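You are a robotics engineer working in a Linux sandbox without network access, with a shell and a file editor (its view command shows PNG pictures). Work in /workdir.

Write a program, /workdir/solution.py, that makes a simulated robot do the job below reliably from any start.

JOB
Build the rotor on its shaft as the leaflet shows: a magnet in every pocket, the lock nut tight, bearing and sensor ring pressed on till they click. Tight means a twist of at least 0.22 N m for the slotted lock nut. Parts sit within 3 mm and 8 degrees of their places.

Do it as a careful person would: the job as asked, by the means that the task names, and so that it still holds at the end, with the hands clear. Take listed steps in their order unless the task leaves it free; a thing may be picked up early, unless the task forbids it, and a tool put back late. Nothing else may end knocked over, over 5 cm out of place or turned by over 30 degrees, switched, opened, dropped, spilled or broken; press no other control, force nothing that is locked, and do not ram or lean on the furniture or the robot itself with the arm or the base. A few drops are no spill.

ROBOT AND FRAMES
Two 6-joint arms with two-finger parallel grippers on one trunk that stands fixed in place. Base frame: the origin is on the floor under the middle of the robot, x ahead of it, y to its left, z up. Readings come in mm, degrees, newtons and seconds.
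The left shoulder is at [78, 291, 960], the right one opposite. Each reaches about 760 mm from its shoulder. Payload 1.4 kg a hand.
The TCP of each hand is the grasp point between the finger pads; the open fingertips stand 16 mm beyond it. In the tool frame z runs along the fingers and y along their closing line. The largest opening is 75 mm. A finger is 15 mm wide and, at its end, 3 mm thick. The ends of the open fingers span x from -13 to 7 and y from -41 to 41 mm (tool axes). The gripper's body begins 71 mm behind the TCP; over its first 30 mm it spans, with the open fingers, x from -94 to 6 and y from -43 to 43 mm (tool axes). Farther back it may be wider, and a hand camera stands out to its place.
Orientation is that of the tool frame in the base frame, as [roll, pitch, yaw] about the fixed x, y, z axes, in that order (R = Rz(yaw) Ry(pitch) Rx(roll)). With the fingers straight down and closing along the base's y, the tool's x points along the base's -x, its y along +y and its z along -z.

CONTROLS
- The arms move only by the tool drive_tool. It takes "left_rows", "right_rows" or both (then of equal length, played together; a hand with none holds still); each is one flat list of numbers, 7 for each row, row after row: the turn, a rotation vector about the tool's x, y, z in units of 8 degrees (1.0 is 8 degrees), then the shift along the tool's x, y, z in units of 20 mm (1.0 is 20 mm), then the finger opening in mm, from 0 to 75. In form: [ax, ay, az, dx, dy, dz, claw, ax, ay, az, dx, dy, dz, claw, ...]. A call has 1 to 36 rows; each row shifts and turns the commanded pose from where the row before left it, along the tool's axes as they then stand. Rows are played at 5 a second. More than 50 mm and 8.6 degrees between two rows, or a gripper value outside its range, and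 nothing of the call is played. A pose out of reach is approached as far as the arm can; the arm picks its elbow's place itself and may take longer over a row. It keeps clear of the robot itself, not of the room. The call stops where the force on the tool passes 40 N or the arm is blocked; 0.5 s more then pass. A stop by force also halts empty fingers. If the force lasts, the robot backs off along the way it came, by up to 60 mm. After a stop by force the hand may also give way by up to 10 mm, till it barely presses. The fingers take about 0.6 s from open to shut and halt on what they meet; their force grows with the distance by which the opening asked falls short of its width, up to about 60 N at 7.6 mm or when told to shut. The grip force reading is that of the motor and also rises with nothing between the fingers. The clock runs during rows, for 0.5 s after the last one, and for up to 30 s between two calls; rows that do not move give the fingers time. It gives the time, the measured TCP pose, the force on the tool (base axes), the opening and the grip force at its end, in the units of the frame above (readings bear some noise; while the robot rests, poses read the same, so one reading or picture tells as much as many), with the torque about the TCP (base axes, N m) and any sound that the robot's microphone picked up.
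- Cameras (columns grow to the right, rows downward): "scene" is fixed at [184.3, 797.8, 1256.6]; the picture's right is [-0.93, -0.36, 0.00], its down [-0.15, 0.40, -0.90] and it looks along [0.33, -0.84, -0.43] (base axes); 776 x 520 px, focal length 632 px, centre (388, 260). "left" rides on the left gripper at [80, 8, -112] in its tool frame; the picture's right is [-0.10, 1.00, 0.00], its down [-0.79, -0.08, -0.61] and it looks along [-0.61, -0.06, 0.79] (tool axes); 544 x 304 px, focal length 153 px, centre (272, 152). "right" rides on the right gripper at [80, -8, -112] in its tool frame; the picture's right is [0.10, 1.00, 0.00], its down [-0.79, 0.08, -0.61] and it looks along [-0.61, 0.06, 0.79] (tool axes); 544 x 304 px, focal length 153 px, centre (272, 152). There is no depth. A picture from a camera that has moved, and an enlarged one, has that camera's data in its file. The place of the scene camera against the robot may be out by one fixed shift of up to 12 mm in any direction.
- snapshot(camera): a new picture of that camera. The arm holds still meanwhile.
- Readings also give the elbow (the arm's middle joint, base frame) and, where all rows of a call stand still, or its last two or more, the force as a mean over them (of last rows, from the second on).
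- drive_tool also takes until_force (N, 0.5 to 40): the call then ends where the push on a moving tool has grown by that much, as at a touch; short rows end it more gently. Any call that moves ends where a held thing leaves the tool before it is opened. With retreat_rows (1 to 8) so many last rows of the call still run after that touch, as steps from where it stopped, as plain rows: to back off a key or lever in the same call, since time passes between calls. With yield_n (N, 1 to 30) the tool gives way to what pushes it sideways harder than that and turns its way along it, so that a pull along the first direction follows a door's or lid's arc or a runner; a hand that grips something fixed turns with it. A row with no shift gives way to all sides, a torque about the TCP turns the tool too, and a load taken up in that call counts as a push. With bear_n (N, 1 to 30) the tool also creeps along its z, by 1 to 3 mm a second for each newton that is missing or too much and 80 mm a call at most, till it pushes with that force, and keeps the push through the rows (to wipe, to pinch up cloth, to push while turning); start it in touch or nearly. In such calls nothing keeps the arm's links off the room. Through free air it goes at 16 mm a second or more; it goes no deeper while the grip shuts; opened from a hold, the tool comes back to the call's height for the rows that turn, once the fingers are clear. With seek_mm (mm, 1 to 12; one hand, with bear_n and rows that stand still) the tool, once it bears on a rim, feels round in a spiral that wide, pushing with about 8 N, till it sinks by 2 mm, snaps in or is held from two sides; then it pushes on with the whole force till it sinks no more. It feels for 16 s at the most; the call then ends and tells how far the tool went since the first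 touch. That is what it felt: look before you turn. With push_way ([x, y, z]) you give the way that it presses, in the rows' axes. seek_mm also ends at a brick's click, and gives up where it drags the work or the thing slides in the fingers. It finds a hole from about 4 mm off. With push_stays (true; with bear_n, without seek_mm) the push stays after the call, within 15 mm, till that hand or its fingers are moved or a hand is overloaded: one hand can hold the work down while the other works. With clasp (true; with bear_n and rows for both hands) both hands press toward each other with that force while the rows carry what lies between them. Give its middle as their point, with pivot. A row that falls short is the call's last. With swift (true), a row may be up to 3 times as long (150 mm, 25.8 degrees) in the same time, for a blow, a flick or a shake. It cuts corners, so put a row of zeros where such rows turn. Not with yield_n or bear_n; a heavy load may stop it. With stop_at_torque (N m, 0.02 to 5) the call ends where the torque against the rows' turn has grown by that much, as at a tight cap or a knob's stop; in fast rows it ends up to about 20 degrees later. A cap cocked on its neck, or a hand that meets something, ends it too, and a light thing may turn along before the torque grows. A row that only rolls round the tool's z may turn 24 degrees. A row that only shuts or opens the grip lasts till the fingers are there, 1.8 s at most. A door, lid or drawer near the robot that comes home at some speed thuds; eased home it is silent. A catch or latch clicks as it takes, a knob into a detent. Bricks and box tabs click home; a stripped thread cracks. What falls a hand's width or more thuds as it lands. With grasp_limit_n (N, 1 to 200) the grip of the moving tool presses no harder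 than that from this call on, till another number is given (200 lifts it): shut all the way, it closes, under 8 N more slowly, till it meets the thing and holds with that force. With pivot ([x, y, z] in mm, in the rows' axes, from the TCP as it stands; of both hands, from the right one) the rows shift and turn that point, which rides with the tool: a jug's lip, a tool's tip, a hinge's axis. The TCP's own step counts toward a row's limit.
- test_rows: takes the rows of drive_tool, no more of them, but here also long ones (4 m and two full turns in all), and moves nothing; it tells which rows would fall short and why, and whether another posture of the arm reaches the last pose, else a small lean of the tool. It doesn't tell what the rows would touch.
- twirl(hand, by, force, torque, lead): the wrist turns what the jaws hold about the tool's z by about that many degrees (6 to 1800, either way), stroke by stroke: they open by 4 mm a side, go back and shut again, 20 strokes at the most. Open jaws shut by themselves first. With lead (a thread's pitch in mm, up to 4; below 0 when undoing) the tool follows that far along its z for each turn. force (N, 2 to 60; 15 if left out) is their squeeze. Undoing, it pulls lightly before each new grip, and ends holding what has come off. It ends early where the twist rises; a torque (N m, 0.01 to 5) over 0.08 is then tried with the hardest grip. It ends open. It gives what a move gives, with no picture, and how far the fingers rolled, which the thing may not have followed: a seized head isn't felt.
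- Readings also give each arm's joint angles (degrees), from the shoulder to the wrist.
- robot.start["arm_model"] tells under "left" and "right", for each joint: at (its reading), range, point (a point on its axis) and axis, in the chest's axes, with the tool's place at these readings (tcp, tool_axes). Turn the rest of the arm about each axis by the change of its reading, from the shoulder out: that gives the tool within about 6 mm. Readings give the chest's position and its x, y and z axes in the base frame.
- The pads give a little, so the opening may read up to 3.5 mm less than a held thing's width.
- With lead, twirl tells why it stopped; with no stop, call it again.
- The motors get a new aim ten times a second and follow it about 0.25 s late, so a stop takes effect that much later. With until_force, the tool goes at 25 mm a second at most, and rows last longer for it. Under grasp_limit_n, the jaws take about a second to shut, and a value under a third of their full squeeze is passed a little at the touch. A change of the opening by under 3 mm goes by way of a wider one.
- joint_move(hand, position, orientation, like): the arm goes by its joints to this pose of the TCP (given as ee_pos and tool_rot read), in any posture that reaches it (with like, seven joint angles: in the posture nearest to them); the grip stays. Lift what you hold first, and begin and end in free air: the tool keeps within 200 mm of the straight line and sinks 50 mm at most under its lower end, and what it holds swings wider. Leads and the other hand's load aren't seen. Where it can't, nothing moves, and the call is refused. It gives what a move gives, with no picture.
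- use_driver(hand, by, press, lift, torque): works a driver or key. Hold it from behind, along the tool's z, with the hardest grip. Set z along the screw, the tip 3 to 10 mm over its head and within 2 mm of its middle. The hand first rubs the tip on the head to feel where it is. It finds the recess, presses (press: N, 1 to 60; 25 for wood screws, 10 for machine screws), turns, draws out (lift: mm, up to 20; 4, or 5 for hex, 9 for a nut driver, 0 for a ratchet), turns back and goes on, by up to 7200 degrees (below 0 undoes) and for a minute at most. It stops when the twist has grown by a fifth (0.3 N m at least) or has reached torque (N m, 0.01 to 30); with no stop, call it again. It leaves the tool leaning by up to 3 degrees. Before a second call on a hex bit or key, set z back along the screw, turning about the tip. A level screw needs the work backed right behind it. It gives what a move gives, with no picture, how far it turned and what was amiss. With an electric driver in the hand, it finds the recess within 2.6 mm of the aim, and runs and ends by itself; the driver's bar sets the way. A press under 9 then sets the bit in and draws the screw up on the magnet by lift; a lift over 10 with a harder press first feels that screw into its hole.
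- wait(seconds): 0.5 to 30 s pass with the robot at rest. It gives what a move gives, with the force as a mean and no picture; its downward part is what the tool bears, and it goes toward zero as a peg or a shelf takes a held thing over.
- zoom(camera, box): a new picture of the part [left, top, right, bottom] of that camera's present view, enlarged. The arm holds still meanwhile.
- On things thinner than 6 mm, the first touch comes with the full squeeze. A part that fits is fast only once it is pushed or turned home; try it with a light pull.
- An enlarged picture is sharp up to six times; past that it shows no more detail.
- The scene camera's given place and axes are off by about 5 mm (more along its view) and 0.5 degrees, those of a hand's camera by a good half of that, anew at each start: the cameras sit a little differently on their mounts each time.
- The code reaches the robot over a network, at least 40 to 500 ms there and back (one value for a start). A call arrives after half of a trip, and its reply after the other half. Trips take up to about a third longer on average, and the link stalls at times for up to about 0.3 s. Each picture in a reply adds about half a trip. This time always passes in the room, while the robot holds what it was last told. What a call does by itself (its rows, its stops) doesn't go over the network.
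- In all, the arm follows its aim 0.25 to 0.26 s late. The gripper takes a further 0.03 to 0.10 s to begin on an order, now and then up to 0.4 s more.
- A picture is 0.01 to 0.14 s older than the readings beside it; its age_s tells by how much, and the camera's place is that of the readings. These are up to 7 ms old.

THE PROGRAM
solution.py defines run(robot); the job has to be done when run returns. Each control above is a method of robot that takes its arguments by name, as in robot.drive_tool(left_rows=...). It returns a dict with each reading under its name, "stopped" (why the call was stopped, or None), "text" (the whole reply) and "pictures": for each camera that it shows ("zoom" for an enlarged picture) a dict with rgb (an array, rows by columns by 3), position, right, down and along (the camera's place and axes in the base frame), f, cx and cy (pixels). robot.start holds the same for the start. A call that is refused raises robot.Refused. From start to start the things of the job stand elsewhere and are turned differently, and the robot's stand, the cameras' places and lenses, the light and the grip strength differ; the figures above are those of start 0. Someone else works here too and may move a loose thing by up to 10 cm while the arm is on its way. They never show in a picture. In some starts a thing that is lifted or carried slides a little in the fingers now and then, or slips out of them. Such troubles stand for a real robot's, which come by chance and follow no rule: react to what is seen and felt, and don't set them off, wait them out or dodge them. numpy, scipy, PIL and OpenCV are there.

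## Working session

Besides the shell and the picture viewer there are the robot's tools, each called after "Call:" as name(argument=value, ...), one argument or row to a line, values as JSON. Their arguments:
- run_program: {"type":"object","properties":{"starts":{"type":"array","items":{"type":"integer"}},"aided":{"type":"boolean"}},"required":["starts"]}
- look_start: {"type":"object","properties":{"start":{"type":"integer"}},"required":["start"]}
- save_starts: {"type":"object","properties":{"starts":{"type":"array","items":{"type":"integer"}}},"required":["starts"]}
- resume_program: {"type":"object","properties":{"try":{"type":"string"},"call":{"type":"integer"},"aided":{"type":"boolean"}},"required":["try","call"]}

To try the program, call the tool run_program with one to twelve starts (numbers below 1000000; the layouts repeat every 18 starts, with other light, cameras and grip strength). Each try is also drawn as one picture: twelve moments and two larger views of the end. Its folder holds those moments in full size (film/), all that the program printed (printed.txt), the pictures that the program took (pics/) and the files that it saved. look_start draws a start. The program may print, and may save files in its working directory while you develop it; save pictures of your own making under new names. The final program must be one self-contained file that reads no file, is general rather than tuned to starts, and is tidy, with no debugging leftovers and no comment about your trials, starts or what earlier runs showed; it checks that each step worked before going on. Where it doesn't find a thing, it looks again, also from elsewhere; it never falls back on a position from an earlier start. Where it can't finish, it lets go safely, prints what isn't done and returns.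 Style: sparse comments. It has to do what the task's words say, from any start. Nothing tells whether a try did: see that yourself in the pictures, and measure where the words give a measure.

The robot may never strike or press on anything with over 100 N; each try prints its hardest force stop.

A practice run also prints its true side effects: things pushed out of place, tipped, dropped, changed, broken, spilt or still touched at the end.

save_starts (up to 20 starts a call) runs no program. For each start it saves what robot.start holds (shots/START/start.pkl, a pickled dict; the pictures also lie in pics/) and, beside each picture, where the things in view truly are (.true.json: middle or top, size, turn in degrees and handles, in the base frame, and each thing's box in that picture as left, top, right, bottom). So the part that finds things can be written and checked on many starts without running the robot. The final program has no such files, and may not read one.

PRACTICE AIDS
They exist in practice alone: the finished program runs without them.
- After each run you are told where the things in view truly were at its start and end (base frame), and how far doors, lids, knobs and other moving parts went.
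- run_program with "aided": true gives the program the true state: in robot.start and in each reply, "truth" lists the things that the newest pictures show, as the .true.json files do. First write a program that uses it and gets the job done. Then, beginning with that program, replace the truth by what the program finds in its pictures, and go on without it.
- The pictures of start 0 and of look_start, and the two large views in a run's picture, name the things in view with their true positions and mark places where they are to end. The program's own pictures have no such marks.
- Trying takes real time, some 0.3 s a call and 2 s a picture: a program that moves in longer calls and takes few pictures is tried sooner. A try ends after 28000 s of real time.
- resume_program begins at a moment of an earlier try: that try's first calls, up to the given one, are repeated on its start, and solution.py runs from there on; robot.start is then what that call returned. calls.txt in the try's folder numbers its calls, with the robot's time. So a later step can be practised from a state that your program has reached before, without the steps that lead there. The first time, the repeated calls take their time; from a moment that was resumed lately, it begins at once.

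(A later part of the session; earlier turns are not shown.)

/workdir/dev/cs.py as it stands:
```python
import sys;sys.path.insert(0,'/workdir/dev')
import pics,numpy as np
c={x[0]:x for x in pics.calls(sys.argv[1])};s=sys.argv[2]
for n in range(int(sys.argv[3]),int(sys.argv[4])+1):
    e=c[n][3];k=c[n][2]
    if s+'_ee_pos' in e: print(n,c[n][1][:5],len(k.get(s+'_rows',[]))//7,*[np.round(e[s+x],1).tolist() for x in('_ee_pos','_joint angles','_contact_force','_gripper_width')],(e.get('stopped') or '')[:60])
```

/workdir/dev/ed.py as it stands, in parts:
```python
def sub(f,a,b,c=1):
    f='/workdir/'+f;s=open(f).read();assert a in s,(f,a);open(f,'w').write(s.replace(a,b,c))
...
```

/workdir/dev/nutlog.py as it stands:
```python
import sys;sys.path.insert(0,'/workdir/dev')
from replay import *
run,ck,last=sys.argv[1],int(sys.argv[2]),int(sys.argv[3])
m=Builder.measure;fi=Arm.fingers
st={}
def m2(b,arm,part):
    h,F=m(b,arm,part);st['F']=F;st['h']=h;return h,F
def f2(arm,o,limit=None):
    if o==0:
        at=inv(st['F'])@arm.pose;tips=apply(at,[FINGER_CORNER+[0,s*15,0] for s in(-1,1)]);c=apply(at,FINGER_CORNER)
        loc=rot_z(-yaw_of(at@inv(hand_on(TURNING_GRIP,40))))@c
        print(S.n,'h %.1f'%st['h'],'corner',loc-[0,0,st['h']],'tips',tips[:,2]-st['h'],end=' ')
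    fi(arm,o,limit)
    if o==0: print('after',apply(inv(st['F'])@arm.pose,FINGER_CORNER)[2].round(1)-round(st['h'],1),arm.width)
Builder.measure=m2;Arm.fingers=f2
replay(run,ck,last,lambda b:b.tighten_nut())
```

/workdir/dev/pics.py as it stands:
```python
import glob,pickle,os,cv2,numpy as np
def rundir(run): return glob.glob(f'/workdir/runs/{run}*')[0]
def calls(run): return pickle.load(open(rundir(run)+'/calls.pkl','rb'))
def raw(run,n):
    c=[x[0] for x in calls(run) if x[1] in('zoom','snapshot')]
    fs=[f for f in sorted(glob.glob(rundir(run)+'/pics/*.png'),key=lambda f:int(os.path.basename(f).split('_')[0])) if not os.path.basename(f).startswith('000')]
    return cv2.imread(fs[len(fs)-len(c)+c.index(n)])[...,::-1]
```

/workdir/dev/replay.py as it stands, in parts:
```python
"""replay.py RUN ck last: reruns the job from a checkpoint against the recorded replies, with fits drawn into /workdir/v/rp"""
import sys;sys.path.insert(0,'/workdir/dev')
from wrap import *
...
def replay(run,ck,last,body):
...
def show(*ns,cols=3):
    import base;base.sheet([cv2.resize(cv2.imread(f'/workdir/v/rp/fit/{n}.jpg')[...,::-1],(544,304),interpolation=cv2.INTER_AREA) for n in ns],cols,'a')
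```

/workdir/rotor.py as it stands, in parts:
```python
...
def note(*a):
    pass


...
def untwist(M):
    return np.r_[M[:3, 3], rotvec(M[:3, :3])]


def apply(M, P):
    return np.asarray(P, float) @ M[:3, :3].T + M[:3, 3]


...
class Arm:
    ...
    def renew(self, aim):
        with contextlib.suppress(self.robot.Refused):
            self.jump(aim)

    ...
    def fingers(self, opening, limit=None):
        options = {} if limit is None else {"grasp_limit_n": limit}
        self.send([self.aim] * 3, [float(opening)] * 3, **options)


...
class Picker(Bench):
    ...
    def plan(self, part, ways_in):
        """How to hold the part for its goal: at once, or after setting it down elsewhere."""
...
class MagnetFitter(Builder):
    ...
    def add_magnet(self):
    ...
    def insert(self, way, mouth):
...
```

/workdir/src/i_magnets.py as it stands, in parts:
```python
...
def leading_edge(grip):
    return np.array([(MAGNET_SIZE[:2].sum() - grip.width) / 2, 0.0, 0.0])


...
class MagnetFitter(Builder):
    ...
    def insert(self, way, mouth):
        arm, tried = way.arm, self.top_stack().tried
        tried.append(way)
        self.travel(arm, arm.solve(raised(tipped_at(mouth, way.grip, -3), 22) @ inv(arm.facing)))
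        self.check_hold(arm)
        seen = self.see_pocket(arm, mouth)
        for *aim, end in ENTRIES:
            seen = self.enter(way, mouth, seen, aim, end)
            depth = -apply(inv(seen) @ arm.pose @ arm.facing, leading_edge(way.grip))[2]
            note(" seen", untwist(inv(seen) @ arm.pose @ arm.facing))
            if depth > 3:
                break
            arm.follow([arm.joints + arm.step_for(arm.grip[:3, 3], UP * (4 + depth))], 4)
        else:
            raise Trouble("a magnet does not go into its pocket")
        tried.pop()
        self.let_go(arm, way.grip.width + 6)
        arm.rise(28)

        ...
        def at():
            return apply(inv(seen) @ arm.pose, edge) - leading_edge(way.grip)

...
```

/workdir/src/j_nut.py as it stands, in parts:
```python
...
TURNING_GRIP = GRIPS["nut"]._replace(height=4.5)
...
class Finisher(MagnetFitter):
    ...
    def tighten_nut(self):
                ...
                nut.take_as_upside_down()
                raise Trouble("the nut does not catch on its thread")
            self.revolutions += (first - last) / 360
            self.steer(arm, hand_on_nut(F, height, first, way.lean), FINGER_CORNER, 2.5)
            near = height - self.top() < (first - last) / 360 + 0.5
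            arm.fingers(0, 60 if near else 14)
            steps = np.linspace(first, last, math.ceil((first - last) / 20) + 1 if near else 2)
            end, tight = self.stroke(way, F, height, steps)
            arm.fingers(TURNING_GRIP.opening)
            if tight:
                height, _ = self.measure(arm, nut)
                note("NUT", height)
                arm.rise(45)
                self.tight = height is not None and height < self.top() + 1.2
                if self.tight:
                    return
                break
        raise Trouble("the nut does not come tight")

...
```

View /workdir/runs/054_start190/film.png

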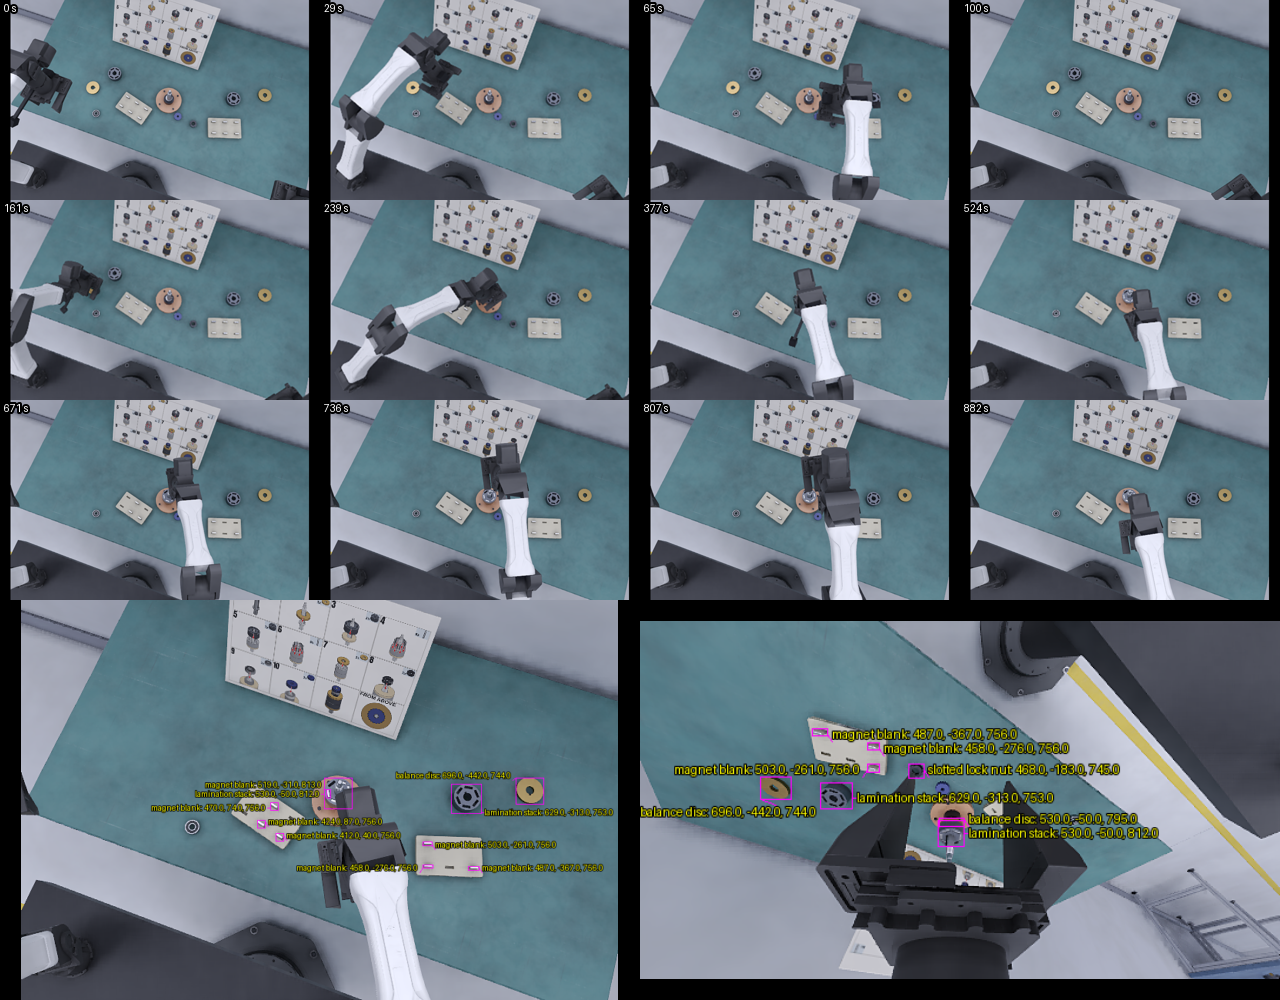

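```bash
cd /workdir; sed -n 76,86p runs/054_start190/log.txt | sed 's/\(\.[0-9][0-9]\)[0-9]*/\1/g' | cut -c1-170; ls runs/054_start190/ck | tr '\n' ' '; cat > /tmp/r.py <<'E'
import sys;sys.path.insert(0,'/workdir/dev')
from replay import *
import glob
ck=max(int(f.split('/')[-1][:-4]) for f in glob.glob('/workdir/runs/054_start190/ck/*') if int(f.split('/')[-1][:-4])<256)
replay('054_start190',ck,297,lambda b:b.add_magnet())
E
python3 /tmp/r.py; sed 's/\(\.[0-9][0-9]\)[0-9]*/\1/g' v/rp/log.txt | cut -c1-150 | head -90; ls v/rp/fit/*.jpg | xargs -n1 basename | tr '\n' ' '
```

```text
[236]  drag [-1.19  0.02 -5.45]
[237]  seen [-1.2   0.4  -4.65  1.17  8.09 -0.39]
[240] filled 0.95 0.84
[240] STEP 2 lower magnets | real 703 sim 424
[240] CHECKPOINT  real 703
[240] PLAN magnet 7.09 right 35 16.6 17.59 60.09 False
[247] width 15.7
[255]  hover [-3.29 -3.99  7.18]
[256]  trim [-3.5  -0.51  8.16]
[257]  trim [-1.86 -1.2   8.75]
[258]  touch [-2.92 -0.5   0.14]
108.pkl 132.pkl 154.pkl 184.pkl 220.pkl 240.pkl 297.pkl 331.pkl 356.pkl 357.pkl 359.pkl 360.pkl 362.pkl 363.pkl 365.pkl 366.pkl 368.pkl 369.pkl 371.pkl 372.pkl 374.pkl 375.pkl 377.pkl 378.pkl 380.pkl 381.pkl 383.pkl 384.pkl 80.pkl [240] PLAN magnet 7.09 right 35 16.6 17.59 60.09 False
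[241]   mv r dq [-35.3 -17.7  48.6 -44.7   2.4  -8.7] err [-0.33 -0.18 -0.   -0.35  0.16 -0.17] mm [ 1.43 -2.42  2.04]
[243]   fit SLOTTED_TRAY 0.94 254 [-1.04 -0.51 -0.97 -0.16  0.31  0.24]
[244]   mv r dq [ 0.2  4.7  2.  -6.   0.   0.5] err [-0.06  0.1   0.39 -0.03  0.   -0.07] mm [-2.8   0.05 -2.66]
[245]   mv r dq [ 0.1  1.7  0.1 -2.3 -0.   0.1] err [-0.06 -0.34  0.28 -0.29  0.   -0.02] mm [ 0.24 -0.56  1.74]
[246]   mv r dq [ 0.   0.5  0.  -0.3  0.2 -0. ] err [ 0.    0.08 -0.06 -0.18 -0.16  0.01] mm [ 0.85 -0.63 -0.06]
[247] width 15.7
[248]   fit SLOTTED_TRAY 0.91 197 [ 1.08  0.29  0.39  0.13 -0.09 -0.23]
[249]   mv r dq [-0.  -4.7 -1.6  6.3 -0.   0. ] err [ 0.    0.22 -0.2  -0.03  0.   -0.  ] mm [ 0.76 -0.14 -0.68]
[250]   fit magnet 0.86 96 [ 2.    0.69 -0.69  1.02 -2.03 -0.41]
[251]   mv r dq [ 37.1  18.1 -52.5  42.4  -1.    6.6] err [ 0.4   0.77 -1.36  0.92 -0.06  0.18] mm [-0.96  3.49 -0.62]
[253]   fit stack 0.81 121 [ 0.24  0.72 -0.37 -0.26  0.08 -0.67]
[254]   mv r dq [-0.5  0.3  2.8 -3.4  0.  -0.8] err [-0.07  0.16 -0.28  0.23 -0.02  0.23] mm [ 0.53 -0.74 -0.21]
[255]   fit stack 0.79 125 [-1.42 -0.8  -0.7  -0.27 -0.08 -0.26]
[255]  hover [-3.29 -3.99  7.18]
[256]   mv r dq [ 0.   0.   0.   0.1  0.9 -0.1] err [ 0.   -0.18  0.1   0.33 -0.12  0.1 ] mm [-1.1 -1.   0.7]
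[256]  trim [-3.5  -0.51  8.16]
[257]   mv r dq [ 0.   0.   0.  -0.4  0.1 -0.1] err [ 0.   -0.05  0.07 -0.04 -0.01  0.15] mm [ 0.06 -0.1   0.11]
[257]  trim [-1.86 -1.2   8.75]
[258]   mv r dq [0.  1.2 0.  0.  0.  0. ] err [ 0.   -0.23 -0.07 -0.13  0.    0.  ] mm [1.13 0.56 2.58]
[258]  touch [-2.92 -0.5   0.14]
[259]   mv r dq [ 0.   1.4  0.  -1.3  0.6 -0.3] err [ 0.   -0.98 -0.2   0.68 -0.32 -0.29] mm [ 0.29 -0.68  9.36]
[259]  drag [-0.02 -0.7  -1.67]
[260]   fit stack 0.87 102 [-1.62 -0.53 -0.9  -0.51 -0.65 -0.09]
[260]  seen [-0.58 -0.66 -0.95  1.46  6.97 -0.37]
[261]   mv r dq [ 0.  -0.6  0.   0.3 -0.  -0. ] err [ 0.   -0.25  0.04 -0.13  0.    0.  ] mm [0.7  0.35 2.23]
[262]   mv r dq [ 0.5  0.6 -1.6  1.9 -1.6  0.7] err [-0.17 -0.4   0.9  -0.69  0.11  0.06] mm [ 0.33 -1.32 -0.4 ]
[263]   fit stack 0.89 124 [-1.81 -0.39 -0.18 -0.24  0.12 -0.35]
[263]  hover [-2.66 -1.71  5.62]
[264]   mv r dq [ 0.   0.   0.  -0.   0.2 -0.3] err [ 0.   -0.08 -0.02  0.01 -0.24 -0.03] mm [ 0.48 -0.52  0.72]
[264]  trim [-2.45 -1.54  6.43]
[265]   mv r dq [0.  0.  0.  0.  0.2 0. ] err [ 0.   -0.03  0.05 -0.01 -0.13 -0.02] mm [ 0.07 -0.39 -0.03]
[265]  trim [-2.4  -1.14  6.47]
[266]   mv r dq [0. 1. 0. 0. 0. 0.] err [ 0.   -0.58  0.01  0.    0.    0.  ] mm [0.88 0.44 5.26]
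[267]   mv r dq [0.  0.6 0.  0.  0.  0. ] err [ 0.   -0.16 -0.14  0.    0.    0.  ] mm [0.82 0.41 2.25]
[267]  touch [-3.41 -0.51 -0.23]
[268]   mv r dq [ 0.   1.4  0.  -2.   1.1 -0.5] err [ 0.   -0.73 -0.05 -0.86  0.03 -0.02] mm [4.5  2.38 8.05]
[268]  drag [ 8.33 -3.02 -2.89]
[269]   fit stack 0.78 121 [-0.8  -0.58 -0.47 -0.24 -0.21 -0.11]
[269]  seen [ 9.18 -2.86 -2.19  0.45  6.35 -0.24]
[270]   mv r dq [ 0.  -0.7  0.   0.4 -0.  -0. ] err [ 0.   -0.66  0.29 -0.51  0.   -0.06] mm [1.68 0.89 5.2 ]
[271]   mv r dq [-0.2 -1.2  2.   1.9 -1.   1. ] err [ 0.16 -0.3   1.13 -0.73 -0.23 -0.18] mm [-1.85  0.15 -2.63]
[272]   fit stack 0.74 220 [-1.45 -0.    1.52 -0.09 -0.09 -0.46]
[272]  hover [-6.09  0.98  2.31]
[273]   mv r dq [ 0.   0.   0.  -0.3 -0.2 -0.2] err [ 0.   -0.01  0.19 -0.83  0.19 -0.01] mm [ 2.01  1.63 -0.  ]
[273]  trim [-2.52 -1.36  2.6 ]
[274]   mv r dq [ 0.   0.   0.   0.6 -0.2  0. ] err [ 0.   -0.01  0.05 -0.62 -0.3  -0.05] mm [2.47 0.3  0.37]
[274]  trim [-3.52 -2.63  2.24]
[275]   mv r dq [0.  0.  0.  0.6 0.3 0.1] err [ 0.    0.01 -0.06  0.16 -0.3  -0.07] mm [-0.   -0.92 -0.08]
[275]  trim [-6.16 -0.89  1.6 ]
[276]   mv r dq [ 0.   0.   0.  -0.1  0.3  0. ] err [ 0.    0.06 -0.08  0.1   0.2  -0.04] mm [-0.46  0.45 -0.17]
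[276]  trim [-5.09  0.4   1.64]
[277]   mv r dq [ 0.   0.   0.  -0.  -0.2  0. ] err [ 0.   -0.06  0.06 -0.45 -0.26 -0.02] mm [1.85 0.09 0.64]
[277]  trim [-4.12 -2.14  2.28]
[278]   mv r dq [0.  0.5 0.  0.  0.  0. ] err [ 0.    0.02 -0.21  0.    0.    0.  ] mm [0.82 0.41 0.99]
[278]  touch [-4.27 -2.04 -1.49]
[279]   mv r dq [ 0.   1.2  0.  -1.3  1.1 -0.5] err [ 0.   -0.86  0.03 -0.68 -0.18 -0.23] mm [3.89 1.54 8.54]
[279]  drag [ 4.25 -2.99 -2.38]
[280]   fit stack 0.88 99 [-1.13 -0.44 -0.86 -0.41 -0.43 -0.22]
[280]  seen [ 4.54 -3.24  0.47 -0.35  6.01 -0.65]
[281]   mv r dq [ 0.  -0.4  0.   0.2 -0.  -0. ] err [ 0.    0.21 -0.15  0.13  0.    0.  ] mm [-0.21 -0.11 -1.31]
[282]   mv r dq [ 0.1  0.6 -2.8  4.3 -0.5  0.8] err [-0.08 -0.34  0.27 -0.14 -0.01  0.1 ] mm [ 0.41 -0.71  1.8 ]
[283]   fit stack 0.88 131 [-2.14 -0.45 -0.08 -0.3   0.12 -0.3 ]
[283]  hover [-3.25 -1.63  7.85]
[284]   mv r dq [ 0.   0.   0.  -0.1  0.4 -0.2] err [ 0.   -0.21 -0.13  0.1  -0.03  0.09] mm [0.55 0.11 2.54]
[284]  trim [-1.72 -1.01 10.65]
[285]   mv r dq [ 0.   0.3  0.   0.   0.  -0.1] err [ 0.   -0.24  0.07 -0.06 -0.03  0.1 ] mm [0.39 0.02 1.85]
[285]  trim [-1.89 -0.9   9.87]
[286]   mv r dq [0.  1.3 0.  0.  0.  0. ] err [ 0.   -0.21 -0.04  0.    0.    0.  ] mm [0.5  0.25 2.16]
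[286]  touch [-3.85  0.32 -0.28]
[287]   mv r dq [ 0.   1.4  0.  -1.9  0.8 -0.4] err [ 0.   -0.22 -0.11 -1.05  0.29 -0.09] mm [4.13 3.09 3.89]
[287]  drag [ 7.71 -2.15 -7.06]
[288]   fit stack 0.82 121 [-0.45 -0.58 -0.6  -0.18 -0.23 -0.14]
[288]  seen [ 9.16 -1.6  -6.15  0.77  6.46  0.04]
[290]   mv r dq [ 0.  -0.4 -5.6  6.   0.   0. ] err [-0.    0.15 -0.33  0.26  0.02  0.  ] mm [0.01 0.07 0.15]
[291]   mv r dq [ -1.4 -31.6  46.5   5.5 -14.6 -11.8] err [ 0.06  0.04 -0.12  0.63  0.05 -0.07] mm [-2.11 -0.34  0.48]
[293]   mv r dq [  5.7  11.7 -28.8  13.2  -7.5 -55.2] err [-0.22 -0.31  0.23 -0.13  0.33  0.26] mm [ 0.11 -0.92  1.24]
[295]   mv r dq [  6.7   8.2 -16.6  11.5 -18.7 -41. ] err [-0.04 -0.11  0.28 -0.55  0.21 -0.16] mm [ 0.98  1.18 -0.41]
[297]   fit stack 0.80 223 [-0.51  0.47  0.43 -0.39  0.12  0.01]
[297] filled 0.19 0.56
[297] TROUBLE a magnet missed its pocket
243.jpg 248.jpg 250.jpg 253.jpg 255.jpg 260.jpg 263.jpg 269.jpg 272.jpg 280.jpg 283.jpg 288.jpg 297.jpg 
```

```bash
cd /workdir; python3 - <<'E'
import sys;sys.path.insert(0,'/workdir/dev')
from replay import *
show(248,250,255,260,263,269,272,280,288,cols=3)
E
```

```text
(no output)
```

View /workdir/v/a.png

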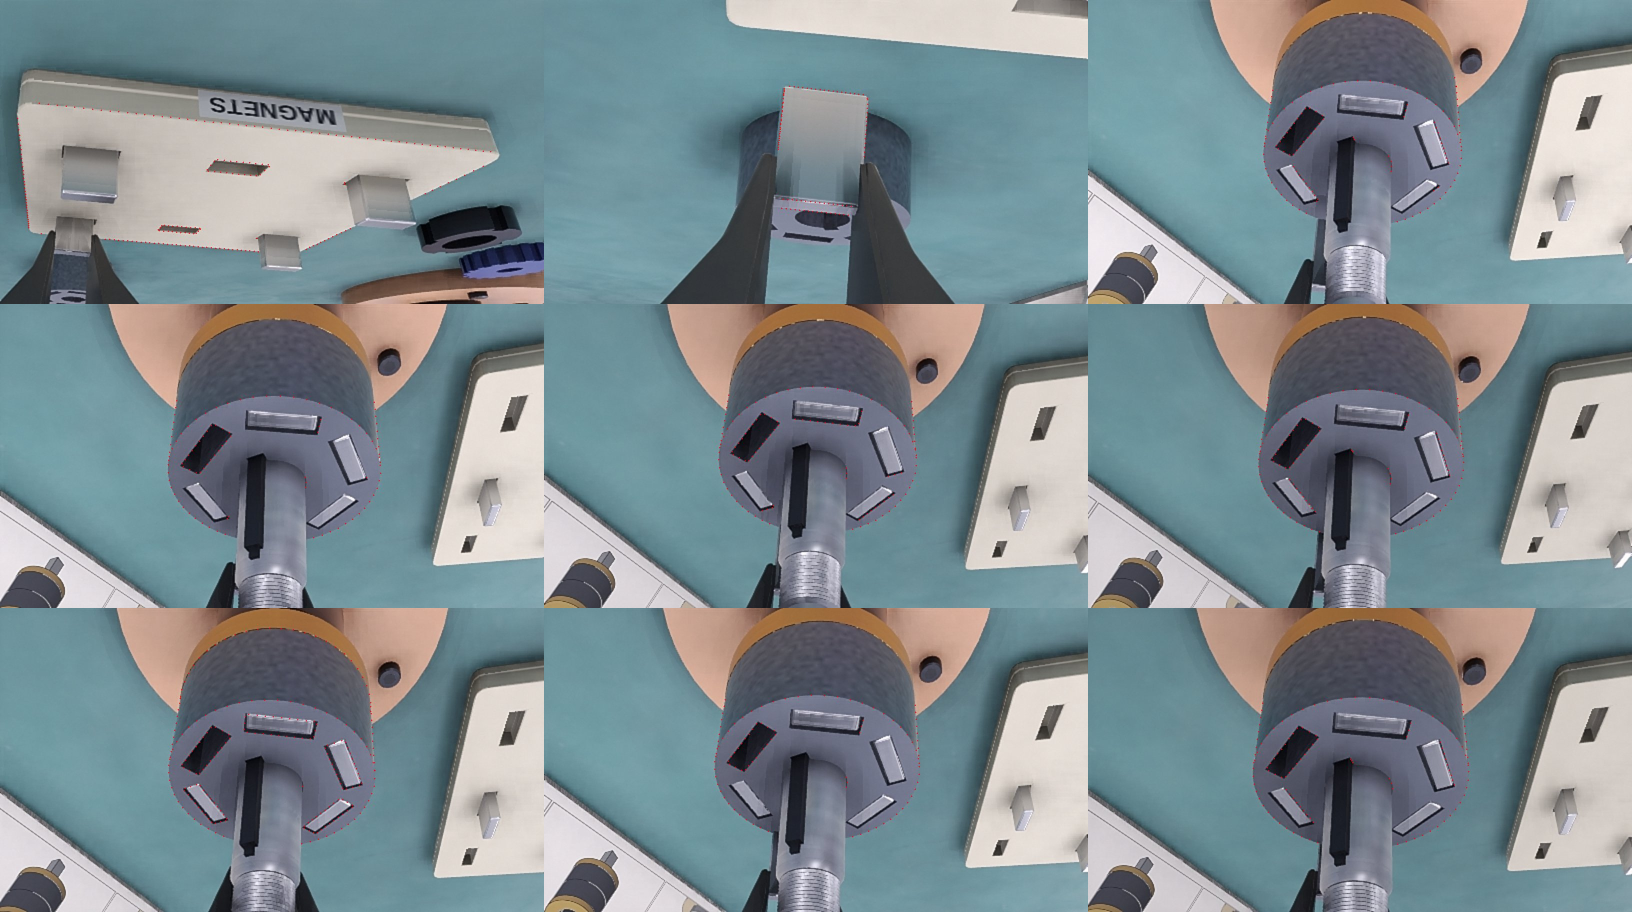

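```bash
cd /workdir; python3 - <<'E'
import glob,re,numpy as np
rows=[];att=[]
for f in sorted(glob.glob('/workdir/runs/05[1-4]*/log.txt')+glob.glob('/workdir/runs/04[5-7]*/log.txt')):
    seen=[];plan=None
    for l in open(f):
        if 'PLAN magnet' in l: seen=[];plan=l.split()
        m=re.match(r'\[\d+\]  seen \[(.*)\]',l)
        if m: seen.append(list(map(float,m.group(1).split())))
        if ' filled ' in l and seen:
            a,b=map(float,l.split()[-2:]);rows.append(seen[-1]+[a>.6 and b>.5,len(seen)])
            if len(seen)>1: att.append((f.split('/')[-2],plan[0],plan[4],plan[5],plan[6],plan[8][:6],[np.round(s[:3],1).tolist() for s in seen]))
            seen=[]
r=np.array(rows);ok=r[r[:,6]>0]
np.set_printoptions(precision=2,suppress=True,linewidth=200)
print(len(r),len(ok));print(np.percentile(ok[:,:6],[0,1,10,50,90,99,100],axis=0));print(r[r[:,6]==0]);print(np.bincount(r[:,7].astype(int)))
for a in att: print(*a)
E
grep -B14 -A8 "639\] TROUBLE" runs/054_start178/log.txt | cut -c1-100; grep "TURN" runs/054*/log.txt | cut -c1-90
```

```text
564 563
[[-4.78 -0.81 -9.55 -2.58  5.67 -3.21]
 [-3.79 -0.66 -7.96 -1.68  6.72 -1.23]
 [-2.57 -0.41 -6.95 -1.09  7.65 -0.45]
 [-1.42 -0.03 -6.02 -0.18  8.28 -0.01]
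 [-0.71  0.43 -4.98  1.04  8.73  0.48]
 [-0.19  0.82 -3.55  1.88  9.05  1.17]
 [ 1.62  1.18 -2.27  2.37  9.49  2.16]]
[[ 9.16 -1.6  -6.15  0.77  6.46  0.04  0.    4.  ]]
[  0 532  26   0   4   2]
045_start55 [130] right 30 16.6 60.223 [[-0.2, -0.6, -0.6], [-1.2, 0.3, -5.6]]
045_start59 [199] right 40 16.6 0.0009 [[-0.9, 0.4, -1.1], [-1.8, -0.2, -6.8]]
046_start0 [249] left 10 16.6 60.315 [[-2.2, -0.9, -1.4], [-1.0, -0.2, -7.6]]
046_start0 [281] left 10 16.6 -119.6 [[-1.1, 0.9, -0.5], [-0.8, 0.0, -7.0]]
046_start65 [150] left 20 16.6 -59.62 [[-2.5, 0.5, 0.2], [-0.9, -0.3, -5.9]]
046_start65 [231] left 15 16.6 60.370 [[-2.1, -0.9, -0.0], [-0.8, -0.1, -6.6]]
046_start69 [321] left 35 4.6 329.83 [[-1.1, -0.0, -0.6], [-2.1, -0.3, -6.4]]
046_start71 [118] right 35 16.6 -0.248 [[-0.2, -0.2, -0.9], [-0.9, -0.1, -5.6]]
046_start71 [180] right 40 4.6 29.751 [[-0.4, -1.0, 0.3], [-2.2, 0.3, -6.0]]
046_start72 [256] left 10 16.6 -119.7 [[-2.4, 3.0, 2.1], [-1.0, 0.7, 1.4], [-2.9, 1.2, 2.0], [-0.3, -0.0, -5.8]]
047_start90 [208] left 20 16.6 -59.83 [[-2.4, 1.1, 0.3], [-0.6, -0.2, -5.5]]
047_start90 [247] left 10 16.6 60.163 [[-0.4, -0.6, -0.6], [-0.6, 0.1, -7.6]]
047_start90 [418] left 25 16.6 -59.83 [[1.3, 1.4, 0.2], [-0.5, -0.2, -5.5]]
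051_start141 [231] left 30 16.6 -0.033 [[-0.8, -0.4, -1.5], [-0.3, -0.6, -1.1], [4.0, -1.4, -0.3], [-0.2, 1.3, -0.9], [-1.5, 0.4, -5.1]]
051_start141 [292] left 45 16.6 299.96 [[-1.1, -0.9, -0.1], [-2.3, 0.2, -6.6]]
051_start143 [417] left 45 16.6 299.73 [[-1.8, -1.3, 0.8], [-3.1, 0.3, -5.4]]
051_start144 [262] left 10 16.6 60.220 [[0.4, -0.3, -0.6], [-0.5, 0.5, -6.9]]
051_start144 [299] left 15 16.6 -119.7 [[-1.8, 1.0, -0.0], [0.2, 0.4, -0.6], [-2.8, 1.2, 0.2], [-0.6, -0.0, -7.5]]
051_start147 [207] left 15 16.6 59.936 [[-2.0, -0.7, -0.0], [-0.7, 0.6, -7.6]]
051_start156 [441] left 35 16.6 299.99 [[1.0, 1.3, 0.0], [-0.5, -0.4, -4.5]]
053_start166 [264] left 35 16.6 -59.98 [[-0.0, 0.9, -0.6], [-0.8, -0.1, -6.4]]
053_start169 [198] left 45 16.6 299.72 [[-1.6, 0.2, -0.7], [-2.5, -0.2, -6.1]]
053_start170 [171] left 30 16.6 0.3046 [[0.6, -1.0, 0.1], [-1.0, 0.4, -7.0]]
053_start170 [240] right 40 16.6 0.3046 [[-0.1, -1.7, -1.0], [-0.7, 0.5, -1.9], [-0.1, 0.9, -1.3], [0.4, 1.3, -1.0], [-1.5, -0.2, -6.8]]
053_start174 [445] left 45 16.6 -59.94 [[1.1, 2.4, -0.1], [-0.7, -0.4, -6.1]]
054_start178 [240] left 40 16.6 -60.02 [[5.7, 2.5, 0.2], [6.8, 1.2, 0.1], [-0.6, 0.5, -0.3], [-1.8, -0.5, -5.3]]
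054_start179 [206] left 45 16.6 299.78 [[-1.3, -1.7, 0.1], [-3.1, -0.4, -5.6]]
054_start179 [234] left 45 16.6 359.78 [[-0.8, -1.1, 0.2], [-2.4, 0.2, -6.0]]
054_start180 [241] left 10 16.6 60.242 [[-1.7, -1.0, 0.0], [-0.4, 0.3, -7.7]]
054_start182 [439] left 30 4.6 389.96 [[-1.9, -2.6, 1.8], [-1.7, 0.3, -5.6]]
054_start190 [240] right 35 16.6 60.093 [[-0.6, -0.7, -1.0], [9.2, -2.9, -2.2], [4.5, -3.2, 0.5], [9.2, -1.6, -6.2]]
054_start193 [234] left 45 4.6 330.09 [[-2.0, -0.6, 0.3], [-3.0, 0.2, -6.0]]
[602] NUT 122.08749652448876
[604] torque 0.06 28.4
[607] NUT 121.8384648201586
[609] torque 0.09 28.9
[612] NUT 121.43956762730647
[614] torque 0.04 28.6
[617] NUT 121.19555510931343
[619] torque 0.07 28.6
[622] NUT 120.90726476642453
[625] torque 0.15 28.8
[628] NUT 120.57074467389737
[631] torque 0.07 28.1
[634] NUT 120.39738978702803
[639] TEXT drive_tool stopped in row 3 (left hand): the held thing left the tool; the commanded pose
[639] TROUBLE the left arm was stopped | real 1625 sim 1207
[639] CHECKPOINT  real 1625
[641] STEP tightening the nut | real 1627 sim 1210
[641] CHECKPOINT  real 1627
[641] TURN left 40 22.479899100072586 -87.52010089992741
[647] NUT 120.44221011258969
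[649] torque 0.1 28.6
[652] NUT 120.0306864400086
[655] torque 0.1 28.8
runs/054_start176/log.txt:[524] TURN left 30 57.34866271940486 -92.65133728059514
runs/054_start177/log.txt:[501] TURN left 35 34.48692851732527 -105.51307148267473
runs/054_start178/log.txt:[554] TURN left 40 22.479899100072586 -87.52010089992741
runs/054_start178/log.txt:[641] TURN left 40 22.479899100072586 -87.52010089992741
runs/054_start179/log.txt:[581] TURN right 40 92.9342460862808 -37.065753913719206
runs/054_start180/log.txt:[602] TURN left 25 64.58358105714203 -115.41641894285797
runs/054_start181/log.txt:[520] TURN left 30 34.50941305064094 -100.49058694935906
runs/054_start182/log.txt:[579] TURN left 35 51.96085978205866 -98.03914021794134
runs/054_start183/log.txt:[514] TURN left 25 64.58749871613927 -115.41250128386073
runs/054_start189/log.txt:[517] TURN left 25 54.20771346072617 -115.79228653927383
runs/054_start191/log.txt:[516] TURN left 25 64.48968723127695 -115.51031276872305
runs/054_start193/log.txt:[543] TURN left 40 22.512217428812363 -87.48778257118764
```

```bash
cd /workdir; python3 dev/nutlog.py 054_start178 554 640 | cut -c1-150; grep -E "^\[(63[3-9])\]" v/rp/log.txt | cut -c1-170;python3 dev/cs.py 054_start178 left 630 640 | cut -c1-140; echo;  python3 dev/nutlog.py 054_start193 543 740 | cut -c1-150 | tail -22
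```

```text
562 h 124.6 corner [-5.12  0.65  2.63] tips [2.77 2.49] after 2.9000000000000057 28.5
567 h 124.2 corner [-5.27 -0.03  4.35] tips [4.44 4.25] after 4.499999999999986 28.9
572 h 124.0 corner [-3.81 -0.12  5.33] tips [5.45 5.22] after 5.199999999999989 28.7
577 h 123.7 corner [-5.74  0.07  2.41] tips [2.47 2.34] after 2.299999999999997 28.8
582 h 123.3 corner [-4.75 -0.92  4.83] tips [4.96 4.7 ] after 6.500000000000014 28.5
587 h 123.0 corner [-4.9  -0.07  5.56] tips [5.69 5.42] after 6.5 28.8
592 h 122.7 corner [-4.48 -0.4   5.86] tips [6.01 5.7 ] after 6.299999999999997 28.6
597 h 122.4 corner [-5.32 -0.14  5.54] tips [5.66 5.42] after 6.799999999999983 28.7
602 h 122.1 corner [-4.74  0.16  6.26] tips [6.39 6.12] after 7.200000000000017 29.0
607 h 121.8 corner [-5.16  0.23  4.46] tips [4.51 4.4 ] after 4.900000000000006 28.9
612 h 121.4 corner [-5.22 -1.39  6.77] tips [6.87 6.67] after 7.099999999999994 28.6
617 h 121.2 corner [-4.97 -0.61  6.92] tips [6.99 6.85] after 7.499999999999986 28.8
623 h 120.9 corner [-6.03  2.1   2.29] tips [2.15 2.44] after 3.799999999999997 28.8
629 h 120.6 corner [-3.65 -0.6   4.93] tips [4.89 4.96] after 4.200000000000003 28.1
638 h 120.4 corner [-4.16  0.93 11.73] tips [11.47 12.  ] 
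[633]   mv l dq [-14.8  -0.2   0.3   0.3  68.5 111.4] err [-0.    0.38 -1.52  1.1  -0.41 -0.39] mm [ 0.35 -1.64  3.23]
[634]   fit Shape 0.78 172 [-0.77 -0.53 -1.03 -0.58  0.18  0.  ]
[634]   fit nut 0.74 97 [ -0.32   0.15  -0.17   0.16   0.11 -19.25]
[634] NUT 120.39738978702803
[635]   mv l dq [0.  0.4 0.  0.3 0.5 0.3] err [ 0.    0.39 -0.67  1.25 -0.49  0.57] mm [-2.61  0.21 -1.67]
[636]   mv l dq [ 0.  -0.   0.  -0.7  0.5 -0.6] err [ 0.   -0.05 -0.73  0.87 -0.02  0.08] mm [-0.29  0.12  3.55]
[637]   mv l dq [ 0.   0.4  0.  -0.2  0.  -0. ] err [ 0.    0.5  -0.94  0.06 -0.02  0.03] mm [ 2.15 -1.91  0.32]
[638]   mv l dq [ 0.   0.   0.   0.7  0.  -0. ] err [ 0.   -0.04 -1.65  1.69 -0.01 -0.01] mm [-0.06  0.02  7.59]
[639] TEXT drive_tool stopped in row 3 (left hand): the held thing left the tool; the commanded pose is now the measured one | left joints allow a turn about the tool's z
[639] TROUBLE the left arm was stopped
630 drive 3 [521.8, -11.3, 886.5] [41.1, 54.5, 0.0, 50.4, 52.8, 126.6, 57.9] [0.3, -1.3, 2.5] 28.1 
631 drive 20 [529.8, 4.6, 882.8] [26.0, 53.1, 0.0, 53.3, 50.3, 57.4, -53.8] [-6.4, 1.5, -2.0] 28.1 
632 drive 3 [529.7, 4.1, 883.3] [26.1, 53.1, 0.0, 53.1, 50.4, 57.4, -53.8] [0.4, -0.6, -0.4] 43.6 
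633 drive 20 [520.3, -12.6, 890.0] [41.1, 53.3, 0.0, 51.9, 51.8, 125.8, 57.6] [-4.0, 5.2, -1.8] 43.6 
635 drive 4 [517.7, -9.7, 884.4] [41.1, 54.2, 0.0, 51.2, 53.3, 125.8, 58.5] [-4.1, 4.1, -0.6] 43.6 
636 drive 4 [520.0, -9.5, 889.5] [41.0, 54.0, 0.0, 50.5, 53.5, 126.3, 57.6] [0.7, -1.4, -1.5] 43.6 
637 drive 4 [522.5, -12.3, 886.6] [41.1, 55.1, 0.0, 49.3, 53.3, 126.2, 57.6] [-3.7, 3.3, -1.0] 43.6 
638 drive 4 [520.0, -10.1, 893.2] [41.0, 55.0, 0.0, 47.7, 55.8, 126.2, 57.6] [-2.6, 3.2, -1.5] 43.6 
639 drive 3 [516.5, -12.8, 895.4] [41.5, 54.9, 0.0, 47.4, 56.6, 126.3, 57.6] [-0.6, 0.4, 0.1] 11.1 stopped in row 3 (left hand): the held th
640 drive 3 [516.7, -12.5, 895.6] [41.5, 54.9, 0.0, 47.4, 56.6, 126.3, 57.6] [0.7, -1.1, 0.9] 26.8 

553 h 124.5 corner [-4.66  1.45  3.08] tips [3.08 3.08] after 3.9000000000000057 29.4
558 h 124.2 corner [-4.18  1.42  4.38] tips [4.43 4.33] after 4.8999999999999915 28.4
563 h 123.9 corner [-4.68  2.08  4.85] tips [4.86 4.83] after 4.699999999999989 28.6
568 h 123.6 corner [-4.08  1.4   4.21] tips [4.3  4.13] after 4.5 28.7
576 h 123.3 corner [-4.22  1.69  5.18] tips [5.25 5.1 ] after 5.3999999999999915 28.4
585 h 123.0 corner [-4.97  2.78  3.4 ] tips [3.48 3.33] after 3.299999999999997 28.9
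593 h 122.7 corner [-3.65  0.05  6.3 ] tips [6.4  6.19] after 5.8999999999999915 28.9
598 h 122.4 corner [-4.11  2.15  2.44] tips [2.41 2.47] after 2.799999999999997 28.6
604 h 122.1 corner [-4.31  2.96  2.55] tips [2.55 2.55] after 2.8000000000000114 28.9
610 h 121.8 corner [-3.83  0.03  4.95] tips [5.24 4.67] after 4.700000000000003 28.2
617 h 121.5 corner [-4.28  1.92  3.64] tips [3.78 3.5 ] after 3.9000000000000057 28.7
623 h 121.2 corner [-4.8   0.54  4.04] tips [4.26 3.81] after 4.299999999999997 28.9
629 h 120.9 corner [-3.62 -0.56  5.12] tips [5.45 4.79] after 4.3999999999999915 28.4
635 h 120.6 corner [-4.95  2.31  2.16] tips [2.13 2.19] after 1.0 29.2
643 h 120.3 corner [-4.5   1.    4.98] tips [5.03 4.93] after 2.0 28.5
651 h 120.0 corner [-2.81  1.11  6.78] tips [6.95 6.61] after 4.099999999999994 29.0
658 h 119.8 corner [-3.46  1.11  2.94] tips [2.96 2.92] after 2.799999999999997 28.1
672 h 119.5 corner [-5.32  2.82  2.  ] tips [1.93 2.08] after 2.0999999999999943 27.9
686 h 119.2 corner [-4.49  2.36  4.18] tips [4.16 4.2 ] after 4.099999999999994 28.0
698 h 119.1 corner [-4.03  2.07  2.56] tips [2.55 2.58] after 1.8000000000000114 28.4
```

```bash
cd /workdir; python3 - <<'E'
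import sys;sys.path.insert(0,'/workdir/dev')
from ed import *
sub('src/i_magnets.py','''            depth = -apply(inv(seen) @ arm.pose @ arm.facing, leading_edge(way.grip))[2]
            note(" seen", untwist(inv(seen) @ arm.pose @ arm.facing))
            if depth > 3:
                break
''','''            at = inv(seen) @ arm.pose @ arm.facing
            depth = -apply(at, leading_edge(way.grip))[2]
            note(" seen", untwist(at))
            if depth > 3 and at[0, 3] < 3.5 and abs(at[1, 3]) < 2.5:
                break
''')
sub('src/j_nut.py','''            arm.fingers(TURNING_GRIP.opening)
            if tight:''','''            arm.fingers(TURNING_GRIP.opening)
            arm.renew(arm.aim)
            if tight:''')
E
sh dev/build.sh; sed -n 1,259p src/b_shapes.py
```

```text
# ---------------------------------------------------------------- shapes
# An edge sample is a point, its direction and its shade: +1 if the side on the left
# (seen from the eye) is the darker one, -1 if it is the lighter one, 0 if that is open.

def circle(r, z, shade=0, centre=(0, 0), step=3.0, gaps=()):
    n = max(10, int(2 * math.pi * r / step))
    a = (np.arange(n) + 0.5) * 360 / n
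    for middle, half in gaps:
        a = a[abs(wrap(a - middle)) > half]
    c, s, one = np.cos(np.radians(a)), np.sin(np.radians(a)), np.ones(len(a))
    return np.c_[centre[0] + r * c, centre[1] + r * s, z * one, -s, c, 0 * one, shade * one]


def line(a, b, shade=0, step=2.5, trim=0.8):
    a, b = np.array(a, float), np.array(b, float)
    length = norm(b - a)
    n = max(2, int(length / step))
    t = np.linspace(trim, length - trim, n)[:, None]
    d = (b - a) / length
    return np.c_[a + t * d, np.tile(d, (n, 1)), np.full(n, shade)]


def outline(points, z, shade=0, step=2.5, trim=0.8, closed=True):
    ends = list(points[1:]) + list(points[:1] if closed else [])
    return np.vstack([line((*a, z), (*b, z), shade, step, trim) for a, b in zip(points, ends)])


def rectangle(x0, x1, y0, y1):
    return [(x0, y0), (x1, y0), (x1, y1), (x0, y1)]


def moved(M, edges):
    return np.c_[apply(M, edges[:, :3]), edges[:, 3:6] @ M[:3, :3].T, edges[:, 6]]


class Cylinder:
    def __init__(self, r, z0, z1, centre=(0, 0)):
        self.r, self.z0, self.z1, self.centre = r, z0, z1, np.array(centre, float)

    def sides(self, eye, step=2.5):
        d = eye[:2] - self.centre
        if norm(d) <= self.r + 1:
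            return np.zeros((0, 7))
        a, b = math.atan2(d[1], d[0]), math.acos(self.r / norm(d))
        spots = [self.centre + self.r * np.array([math.cos(a + s * b), math.sin(a + s * b)]) for s in (1, -1)]
        return np.vstack([line((*p, self.z0), (*p, self.z1), step=step) for p in spots])

    def distance(self, P):
        return np.max([norm(P[:, :2] - self.centre, axis=1) - self.r, self.z0 - P[:, 2], P[:, 2] - self.z1], 0)

    def hides(self, eye, P, grow):
        d, o = P - eye, eye[:2] - self.centre
        a, b = (d[:, :2] ** 2).sum(1) + 1e-9, d[:, :2] @ o
        disc = b * b - a * (o @ o - (self.r + grow) ** 2)
        root = np.sqrt(np.maximum(disc, 0))
        dz = np.where(abs(d[:, 2]) < 1e-9, 1e-9, d[:, 2])
        t0, t1 = (self.z0 - grow - eye[2]) / dz, (self.z1 + grow - eye[2]) / dz
        enter = np.maximum((-b - root) / a, np.minimum(t0, t1))
        leave = np.minimum((-b + root) / a, np.maximum(t0, t1))
        return (disc > 0) & (np.maximum(enter, 0) < np.minimum(leave, 1))

    def points(self):
        levels = np.linspace(self.z0, self.z1, max(2, int((self.z1 - self.z0) / 4) + 1))
        step = min(4.0, self.r / 4 + 0.6)
        rings = [circle(self.r, z, centre=self.centre, step=step) for z in levels]
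        rings += [circle(r, self.z1, centre=self.centre, step=5) for r in np.arange(self.r - 5, 1, -6)]
        return np.vstack(rings)[:, :3]


class Hull:
    def __init__(self, corners):
        self.corners = np.array(corners, float)
        self.planes = np.unique(ConvexHull(self.corners).equations.round(5), axis=0)

    def distance(self, P):
        return (P @ self.planes[:, :3].T + self.planes[:, 3]).max(1)

    def hides(self, eye, P, grow):
        start = self.planes[:, :3] @ eye + self.planes[:, 3] - grow
        rate = (P - eye) @ self.planes[:, :3].T
        rate[abs(rate) < 1e-9] = 1e-9
        t = -start / rate
        return np.where(rate < 0, t, 0).max(1).clip(0) < np.where(rate > 0, t, 1).min(1).clip(max=1)


class Box(Hull):
    def __init__(self, xs, ys, zs):
        super().__init__(lattice(xs, ys, zs))
        self.spans = xs, ys, zs

    def points(self):
        step = max(2.5, norm(np.ptp(self.corners, axis=0)) / 30)
        axes = [np.linspace(a, b, max(2, int((b - a) / step) + 1)) for a, b in self.spans]
        P = lattice(*axes)
        return P[self.distance(P) > -1e-3]


class Shape:
    def __init__(self, edges, solids, round_solids=(), symmetry=0):
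        self.fixed, self.solids, self.round_solids = np.vstack(edges), list(solids), list(round_solids)
        self.symmetry = symmetry
        self._cloud = None

    def edges(self, eye):
        E = np.vstack([self.fixed] + [c.sides(eye) for c in self.round_solids])
        return E[~self.hides(eye, E[:, :3], -0.12)]

    def hides(self, eye, P, grow):
        hidden = np.zeros(len(P), bool)
        for solid in self.solids:
            hidden |= solid.hides(eye, P, grow)
        return hidden

    def cloud(self):
        if self._cloud is None:
            self._cloud = np.vstack([s.points() for s in self.solids])
        return self._cloud


def turned_over(height):
    return frame(UP * height, rot_x(180))


def round_part(radius, height, face, symmetry, others=(), gaps=(), step=3.0, chamfer=0.0):
    """The edges of the face are found on the underside too."""
    body = Cylinder(radius, chamfer, height - chamfer)
    face = np.vstack([circle(radius, body.z1, gaps=gaps, step=step), *face])
    shape = Shape([face, moved(turned_over(height), face), *others], [body], [body], symmetry)
    shape.radius, shape.height = radius, height
    return shape


def keyed_bore(z):
    slot = [(8.8, -2.37), (11.75, -2.37), (11.75, 2.37), (8.8, 2.37)]
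    return [circle(9.1, z, 1, step=2, gaps=[(0, 19)]), outline(slot, z, 1, 0.7, 0.5, closed=False)]


def pocket_rims(z):
    rim = outline(rectangle(18.76, 24.21, -8.72, 8.72), z, 1, 1.8)
    return [moved(upright(0, 0, 0, a), rim) for a in POCKET_ANGLES]


def make_nut():
    slot = outline([(14.8, 2), (12.6, 2), (12.6, -2), (14.8, -2)], 11, 0, 0.8, 0.5, closed=False)
    flanks = np.vstack([line((14.85, y, 0), (14.85, y, 11), step=2) for y in (-2, 2)])
    angles = range(0, 360, 90)
    slots, flanks = ([moved(upright(0, 0, 0, a), edges) for a in angles] for edges in (slot, flanks))
    return round_part(15, 11, [circle(8.2, 11, 1, step=1.5), *slots], 90, flanks, [(a, 10) for a in angles], 1.5)


def make_magnet():
    x, y, z = MAGNET_SIZE / [2, 2, 1]
    corners = rectangle(-x, x, -y, y)
    edges = [outline(corners, h, 0, 0.9, 1.0) for h in (0, z)] + [line((*c, 0), (*c, z), 0, 1.0, 1.0) for c in corners]
    shape = Shape(edges, [Box((-x, x), (-y, y), (0, z))], symmetry=180)
    shape.height = z
    return shape


def make_tray(slots):
    rim = outline(rectangle(-42, 42, -70.05, 70.05), TRAY_HEIGHT, -1, 2.5, 6.0)
    edges = [moved(M, outline(rectangle(-3.05, 3.05, -9.1, 9.1), TRAY_HEIGHT - M[2, 3], 1, 2.0)) for M in slots]
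    shape = Shape([rim] + edges, [Box((-42, 42), (-70, 70), (0, TRAY_HEIGHT))], symmetry=180)
    shape.radius, shape.height = 60.0, TRAY_HEIGHT
    return shape


def make_fixture():
    """The bolted base with the shaft; its x points along the key."""
    base, boss, collar = Cylinder(56, 0, 14), Cylinder(21.7, 14, 38), Cylinder(14, 46, 50)
    shaft = [Cylinder(8.7, 38, 116), Cylinder(7.5, 116, 131), Cylinder(5.8, 131, 142), Cylinder(4.35, 142, 154)]
    bolts = [Cylinder(3.9, 14, 17.7, rot_z(a)[:2, 0] * 44) for a in range(45, 360, 90)]
    edges = [circle(56, 14, step=4), circle(56, 0, step=6), circle(21.7, 14), circle(14, 46), circle(4.35, 154, step=1.5)]
    edges += [circle(b.r, z, centre=b.centre, step=1.5) for b in bolts for z in (b.z0, b.z1)]
    key = Box((8, 11.3), (-2, 2), (50, 113))
    shape = Shape(edges, [base, boss, collar, key] + shaft + bolts, [base, boss] + shaft, 90)
    shape.radius, shape.height = 56.0, 14.0
    return shape


POCKET_ANGLES = range(30, 360, 60)
POCKET_RADIUS = 21.48
MAGNET_SIZE = np.array([4.6, 16.6, 24.0])
MAGNET_MIDDLE = UP * 12
TRAY_HEIGHT = 11.8
TRAY_SLOTS = [frame((x, y, 4)) for x in (-24, 24) for y in (-48, 0, 48)]
TRAY_BORDER = outline(rectangle(-39.5, 39.5, -67.5, 67.5), TRAY_HEIGHT, trim=4)[:, :3]
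SHAFT_TOP = 154.0
FIXTURE = make_fixture()
SHAPES = {
    "disc": round_part(29, 8, keyed_bore(8), 360),
    "stack": round_part(29, 26, keyed_bore(26), 360, pocket_rims(26)),
    "nut": make_nut(),
    "bearing": round_part(16, 10, [circle(r, 9.3, shade, step=2) for r, shade in ((12.95, 1), (8.85, -1), (6, 1))], 0,
                          step=2, chamfer=0.7),
    "ring": round_part(17, 10, [circle(4.5, 10, 1, step=0.8)], 0, step=1.5),
    "magnet": make_magnet(),
    "tray": make_tray([]),
}
SLOTTED_TRAY = make_tray(TRAY_SLOTS)

FINGER_EDGE, FINGER_TIP = 6.5, 16.0
FINGER_PROFILE = [(16.0, 2.82), (-11.26, 7.62), (-35.0, 17.45), (-58.0, 26.0)]


def finger_hulls(sign):
    def section(z, thick):
        back = -5.85 - 0.88 * (FINGER_TIP - z)
        return [(x, sign * d, z) for x, d in ((FINGER_EDGE, 0), (FINGER_EDGE, thick), (back, 0), (back, 3.0 + thick / 4))]
    return [Hull(section(*a) + section(*b)) for a, b in zip(FINGER_PROFILE, FINGER_PROFILE[1:])]


FINGERS = {sign: finger_hulls(sign) for sign in (-1, 1)}
CAMERA_BLOCK = apply(frame((80, 0, -111.3), rot_y(-37.5)), Box((-11, 11), (-21, 21), (-24, 0)).corners)
HAND_BODY = [Box((-94, 10), (-48, 48), (-101, -58)), Box((-76, -12), (-34, 34), (-200, -101)),
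             Box((-12, 80), (-14, 14), (-128, -114)), Hull(CAMERA_BLOCK)]
MOUNT = {"left": frame((80, 8, -111.3), rot((-28.47, -31.37, 91.78))),
         "right": frame((80, -8, -111.3), rot((-30.56, -27.75, 81.12)))}
HAND_OUTLINE = np.vstack([HAND_BODY[0].corners, lattice([0], (-55, 55), [FINGER_TIP])])
STAND_FRONT, STAND_TOP = 162.0, 842.0


def room_to_stand(M):
    """Room between the hand, with its camera, and the robot's own stand and arm bases."""
    P = apply(M, CAMERA_BLOCK)
    d = np.vstack([P, apply(M, HAND_OUTLINE)])[:, [0, 2]] - [STAND_FRONT, STAND_TOP]
    to_base = min(norm(P.mean(0)[:2] - s[:2]) for s in SHOULDER.values()) - 140
    return min((norm(d.clip(0), axis=1) + d.max(1).clip(max=0)).min() - 8, to_base)


class HandShape:
    def __init__(self, width, boxes=2):
        self.width, self.boxes = width, boxes
        self.pieces = [(h, np.array([0, s * width / 2, 0])) for s in (-1, 1) for h in FINGERS[s]]
        self.body = [(h, np.zeros(3)) for h in HAND_BODY]

    def edges(self, eye):
        lines = []
        for s in (-1, 1):
            ridge = [(FINGER_EDGE, s * (self.width / 2 + d), z) for z, d in FINGER_PROFILE[:3]]
            inner = s * (self.width / 2 + 0.07)
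            lines += [line(a, b, step=1.5) for a, b in zip(ridge, ridge[1:])]
            lines.append(line((FINGER_EDGE, inner, FINGER_TIP), ridge[0], step=0.4, trim=0.6))
            if self.width > 50:
                heel = (-5.85, inner, FINGER_TIP)
                lines.append(line((FINGER_EDGE, inner, FINGER_TIP), heel, step=1.2, trim=2.5))
                lines.append(line(heel, (-32.25, s * (self.width / 2 + 1), -14), step=2, trim=3))
        return np.vstack(lines)

    def hides(self, eye, P, grow):
        hidden = np.zeros(len(P), bool)
        for hull, shift in self.pieces + self.body[:self.boxes]:
            hidden |= hull.hides(eye - shift, P - shift, grow)
        return hidden

    def corners(self):
        return np.vstack([h.corners + shift for h, shift in self.pieces + self.body])
```

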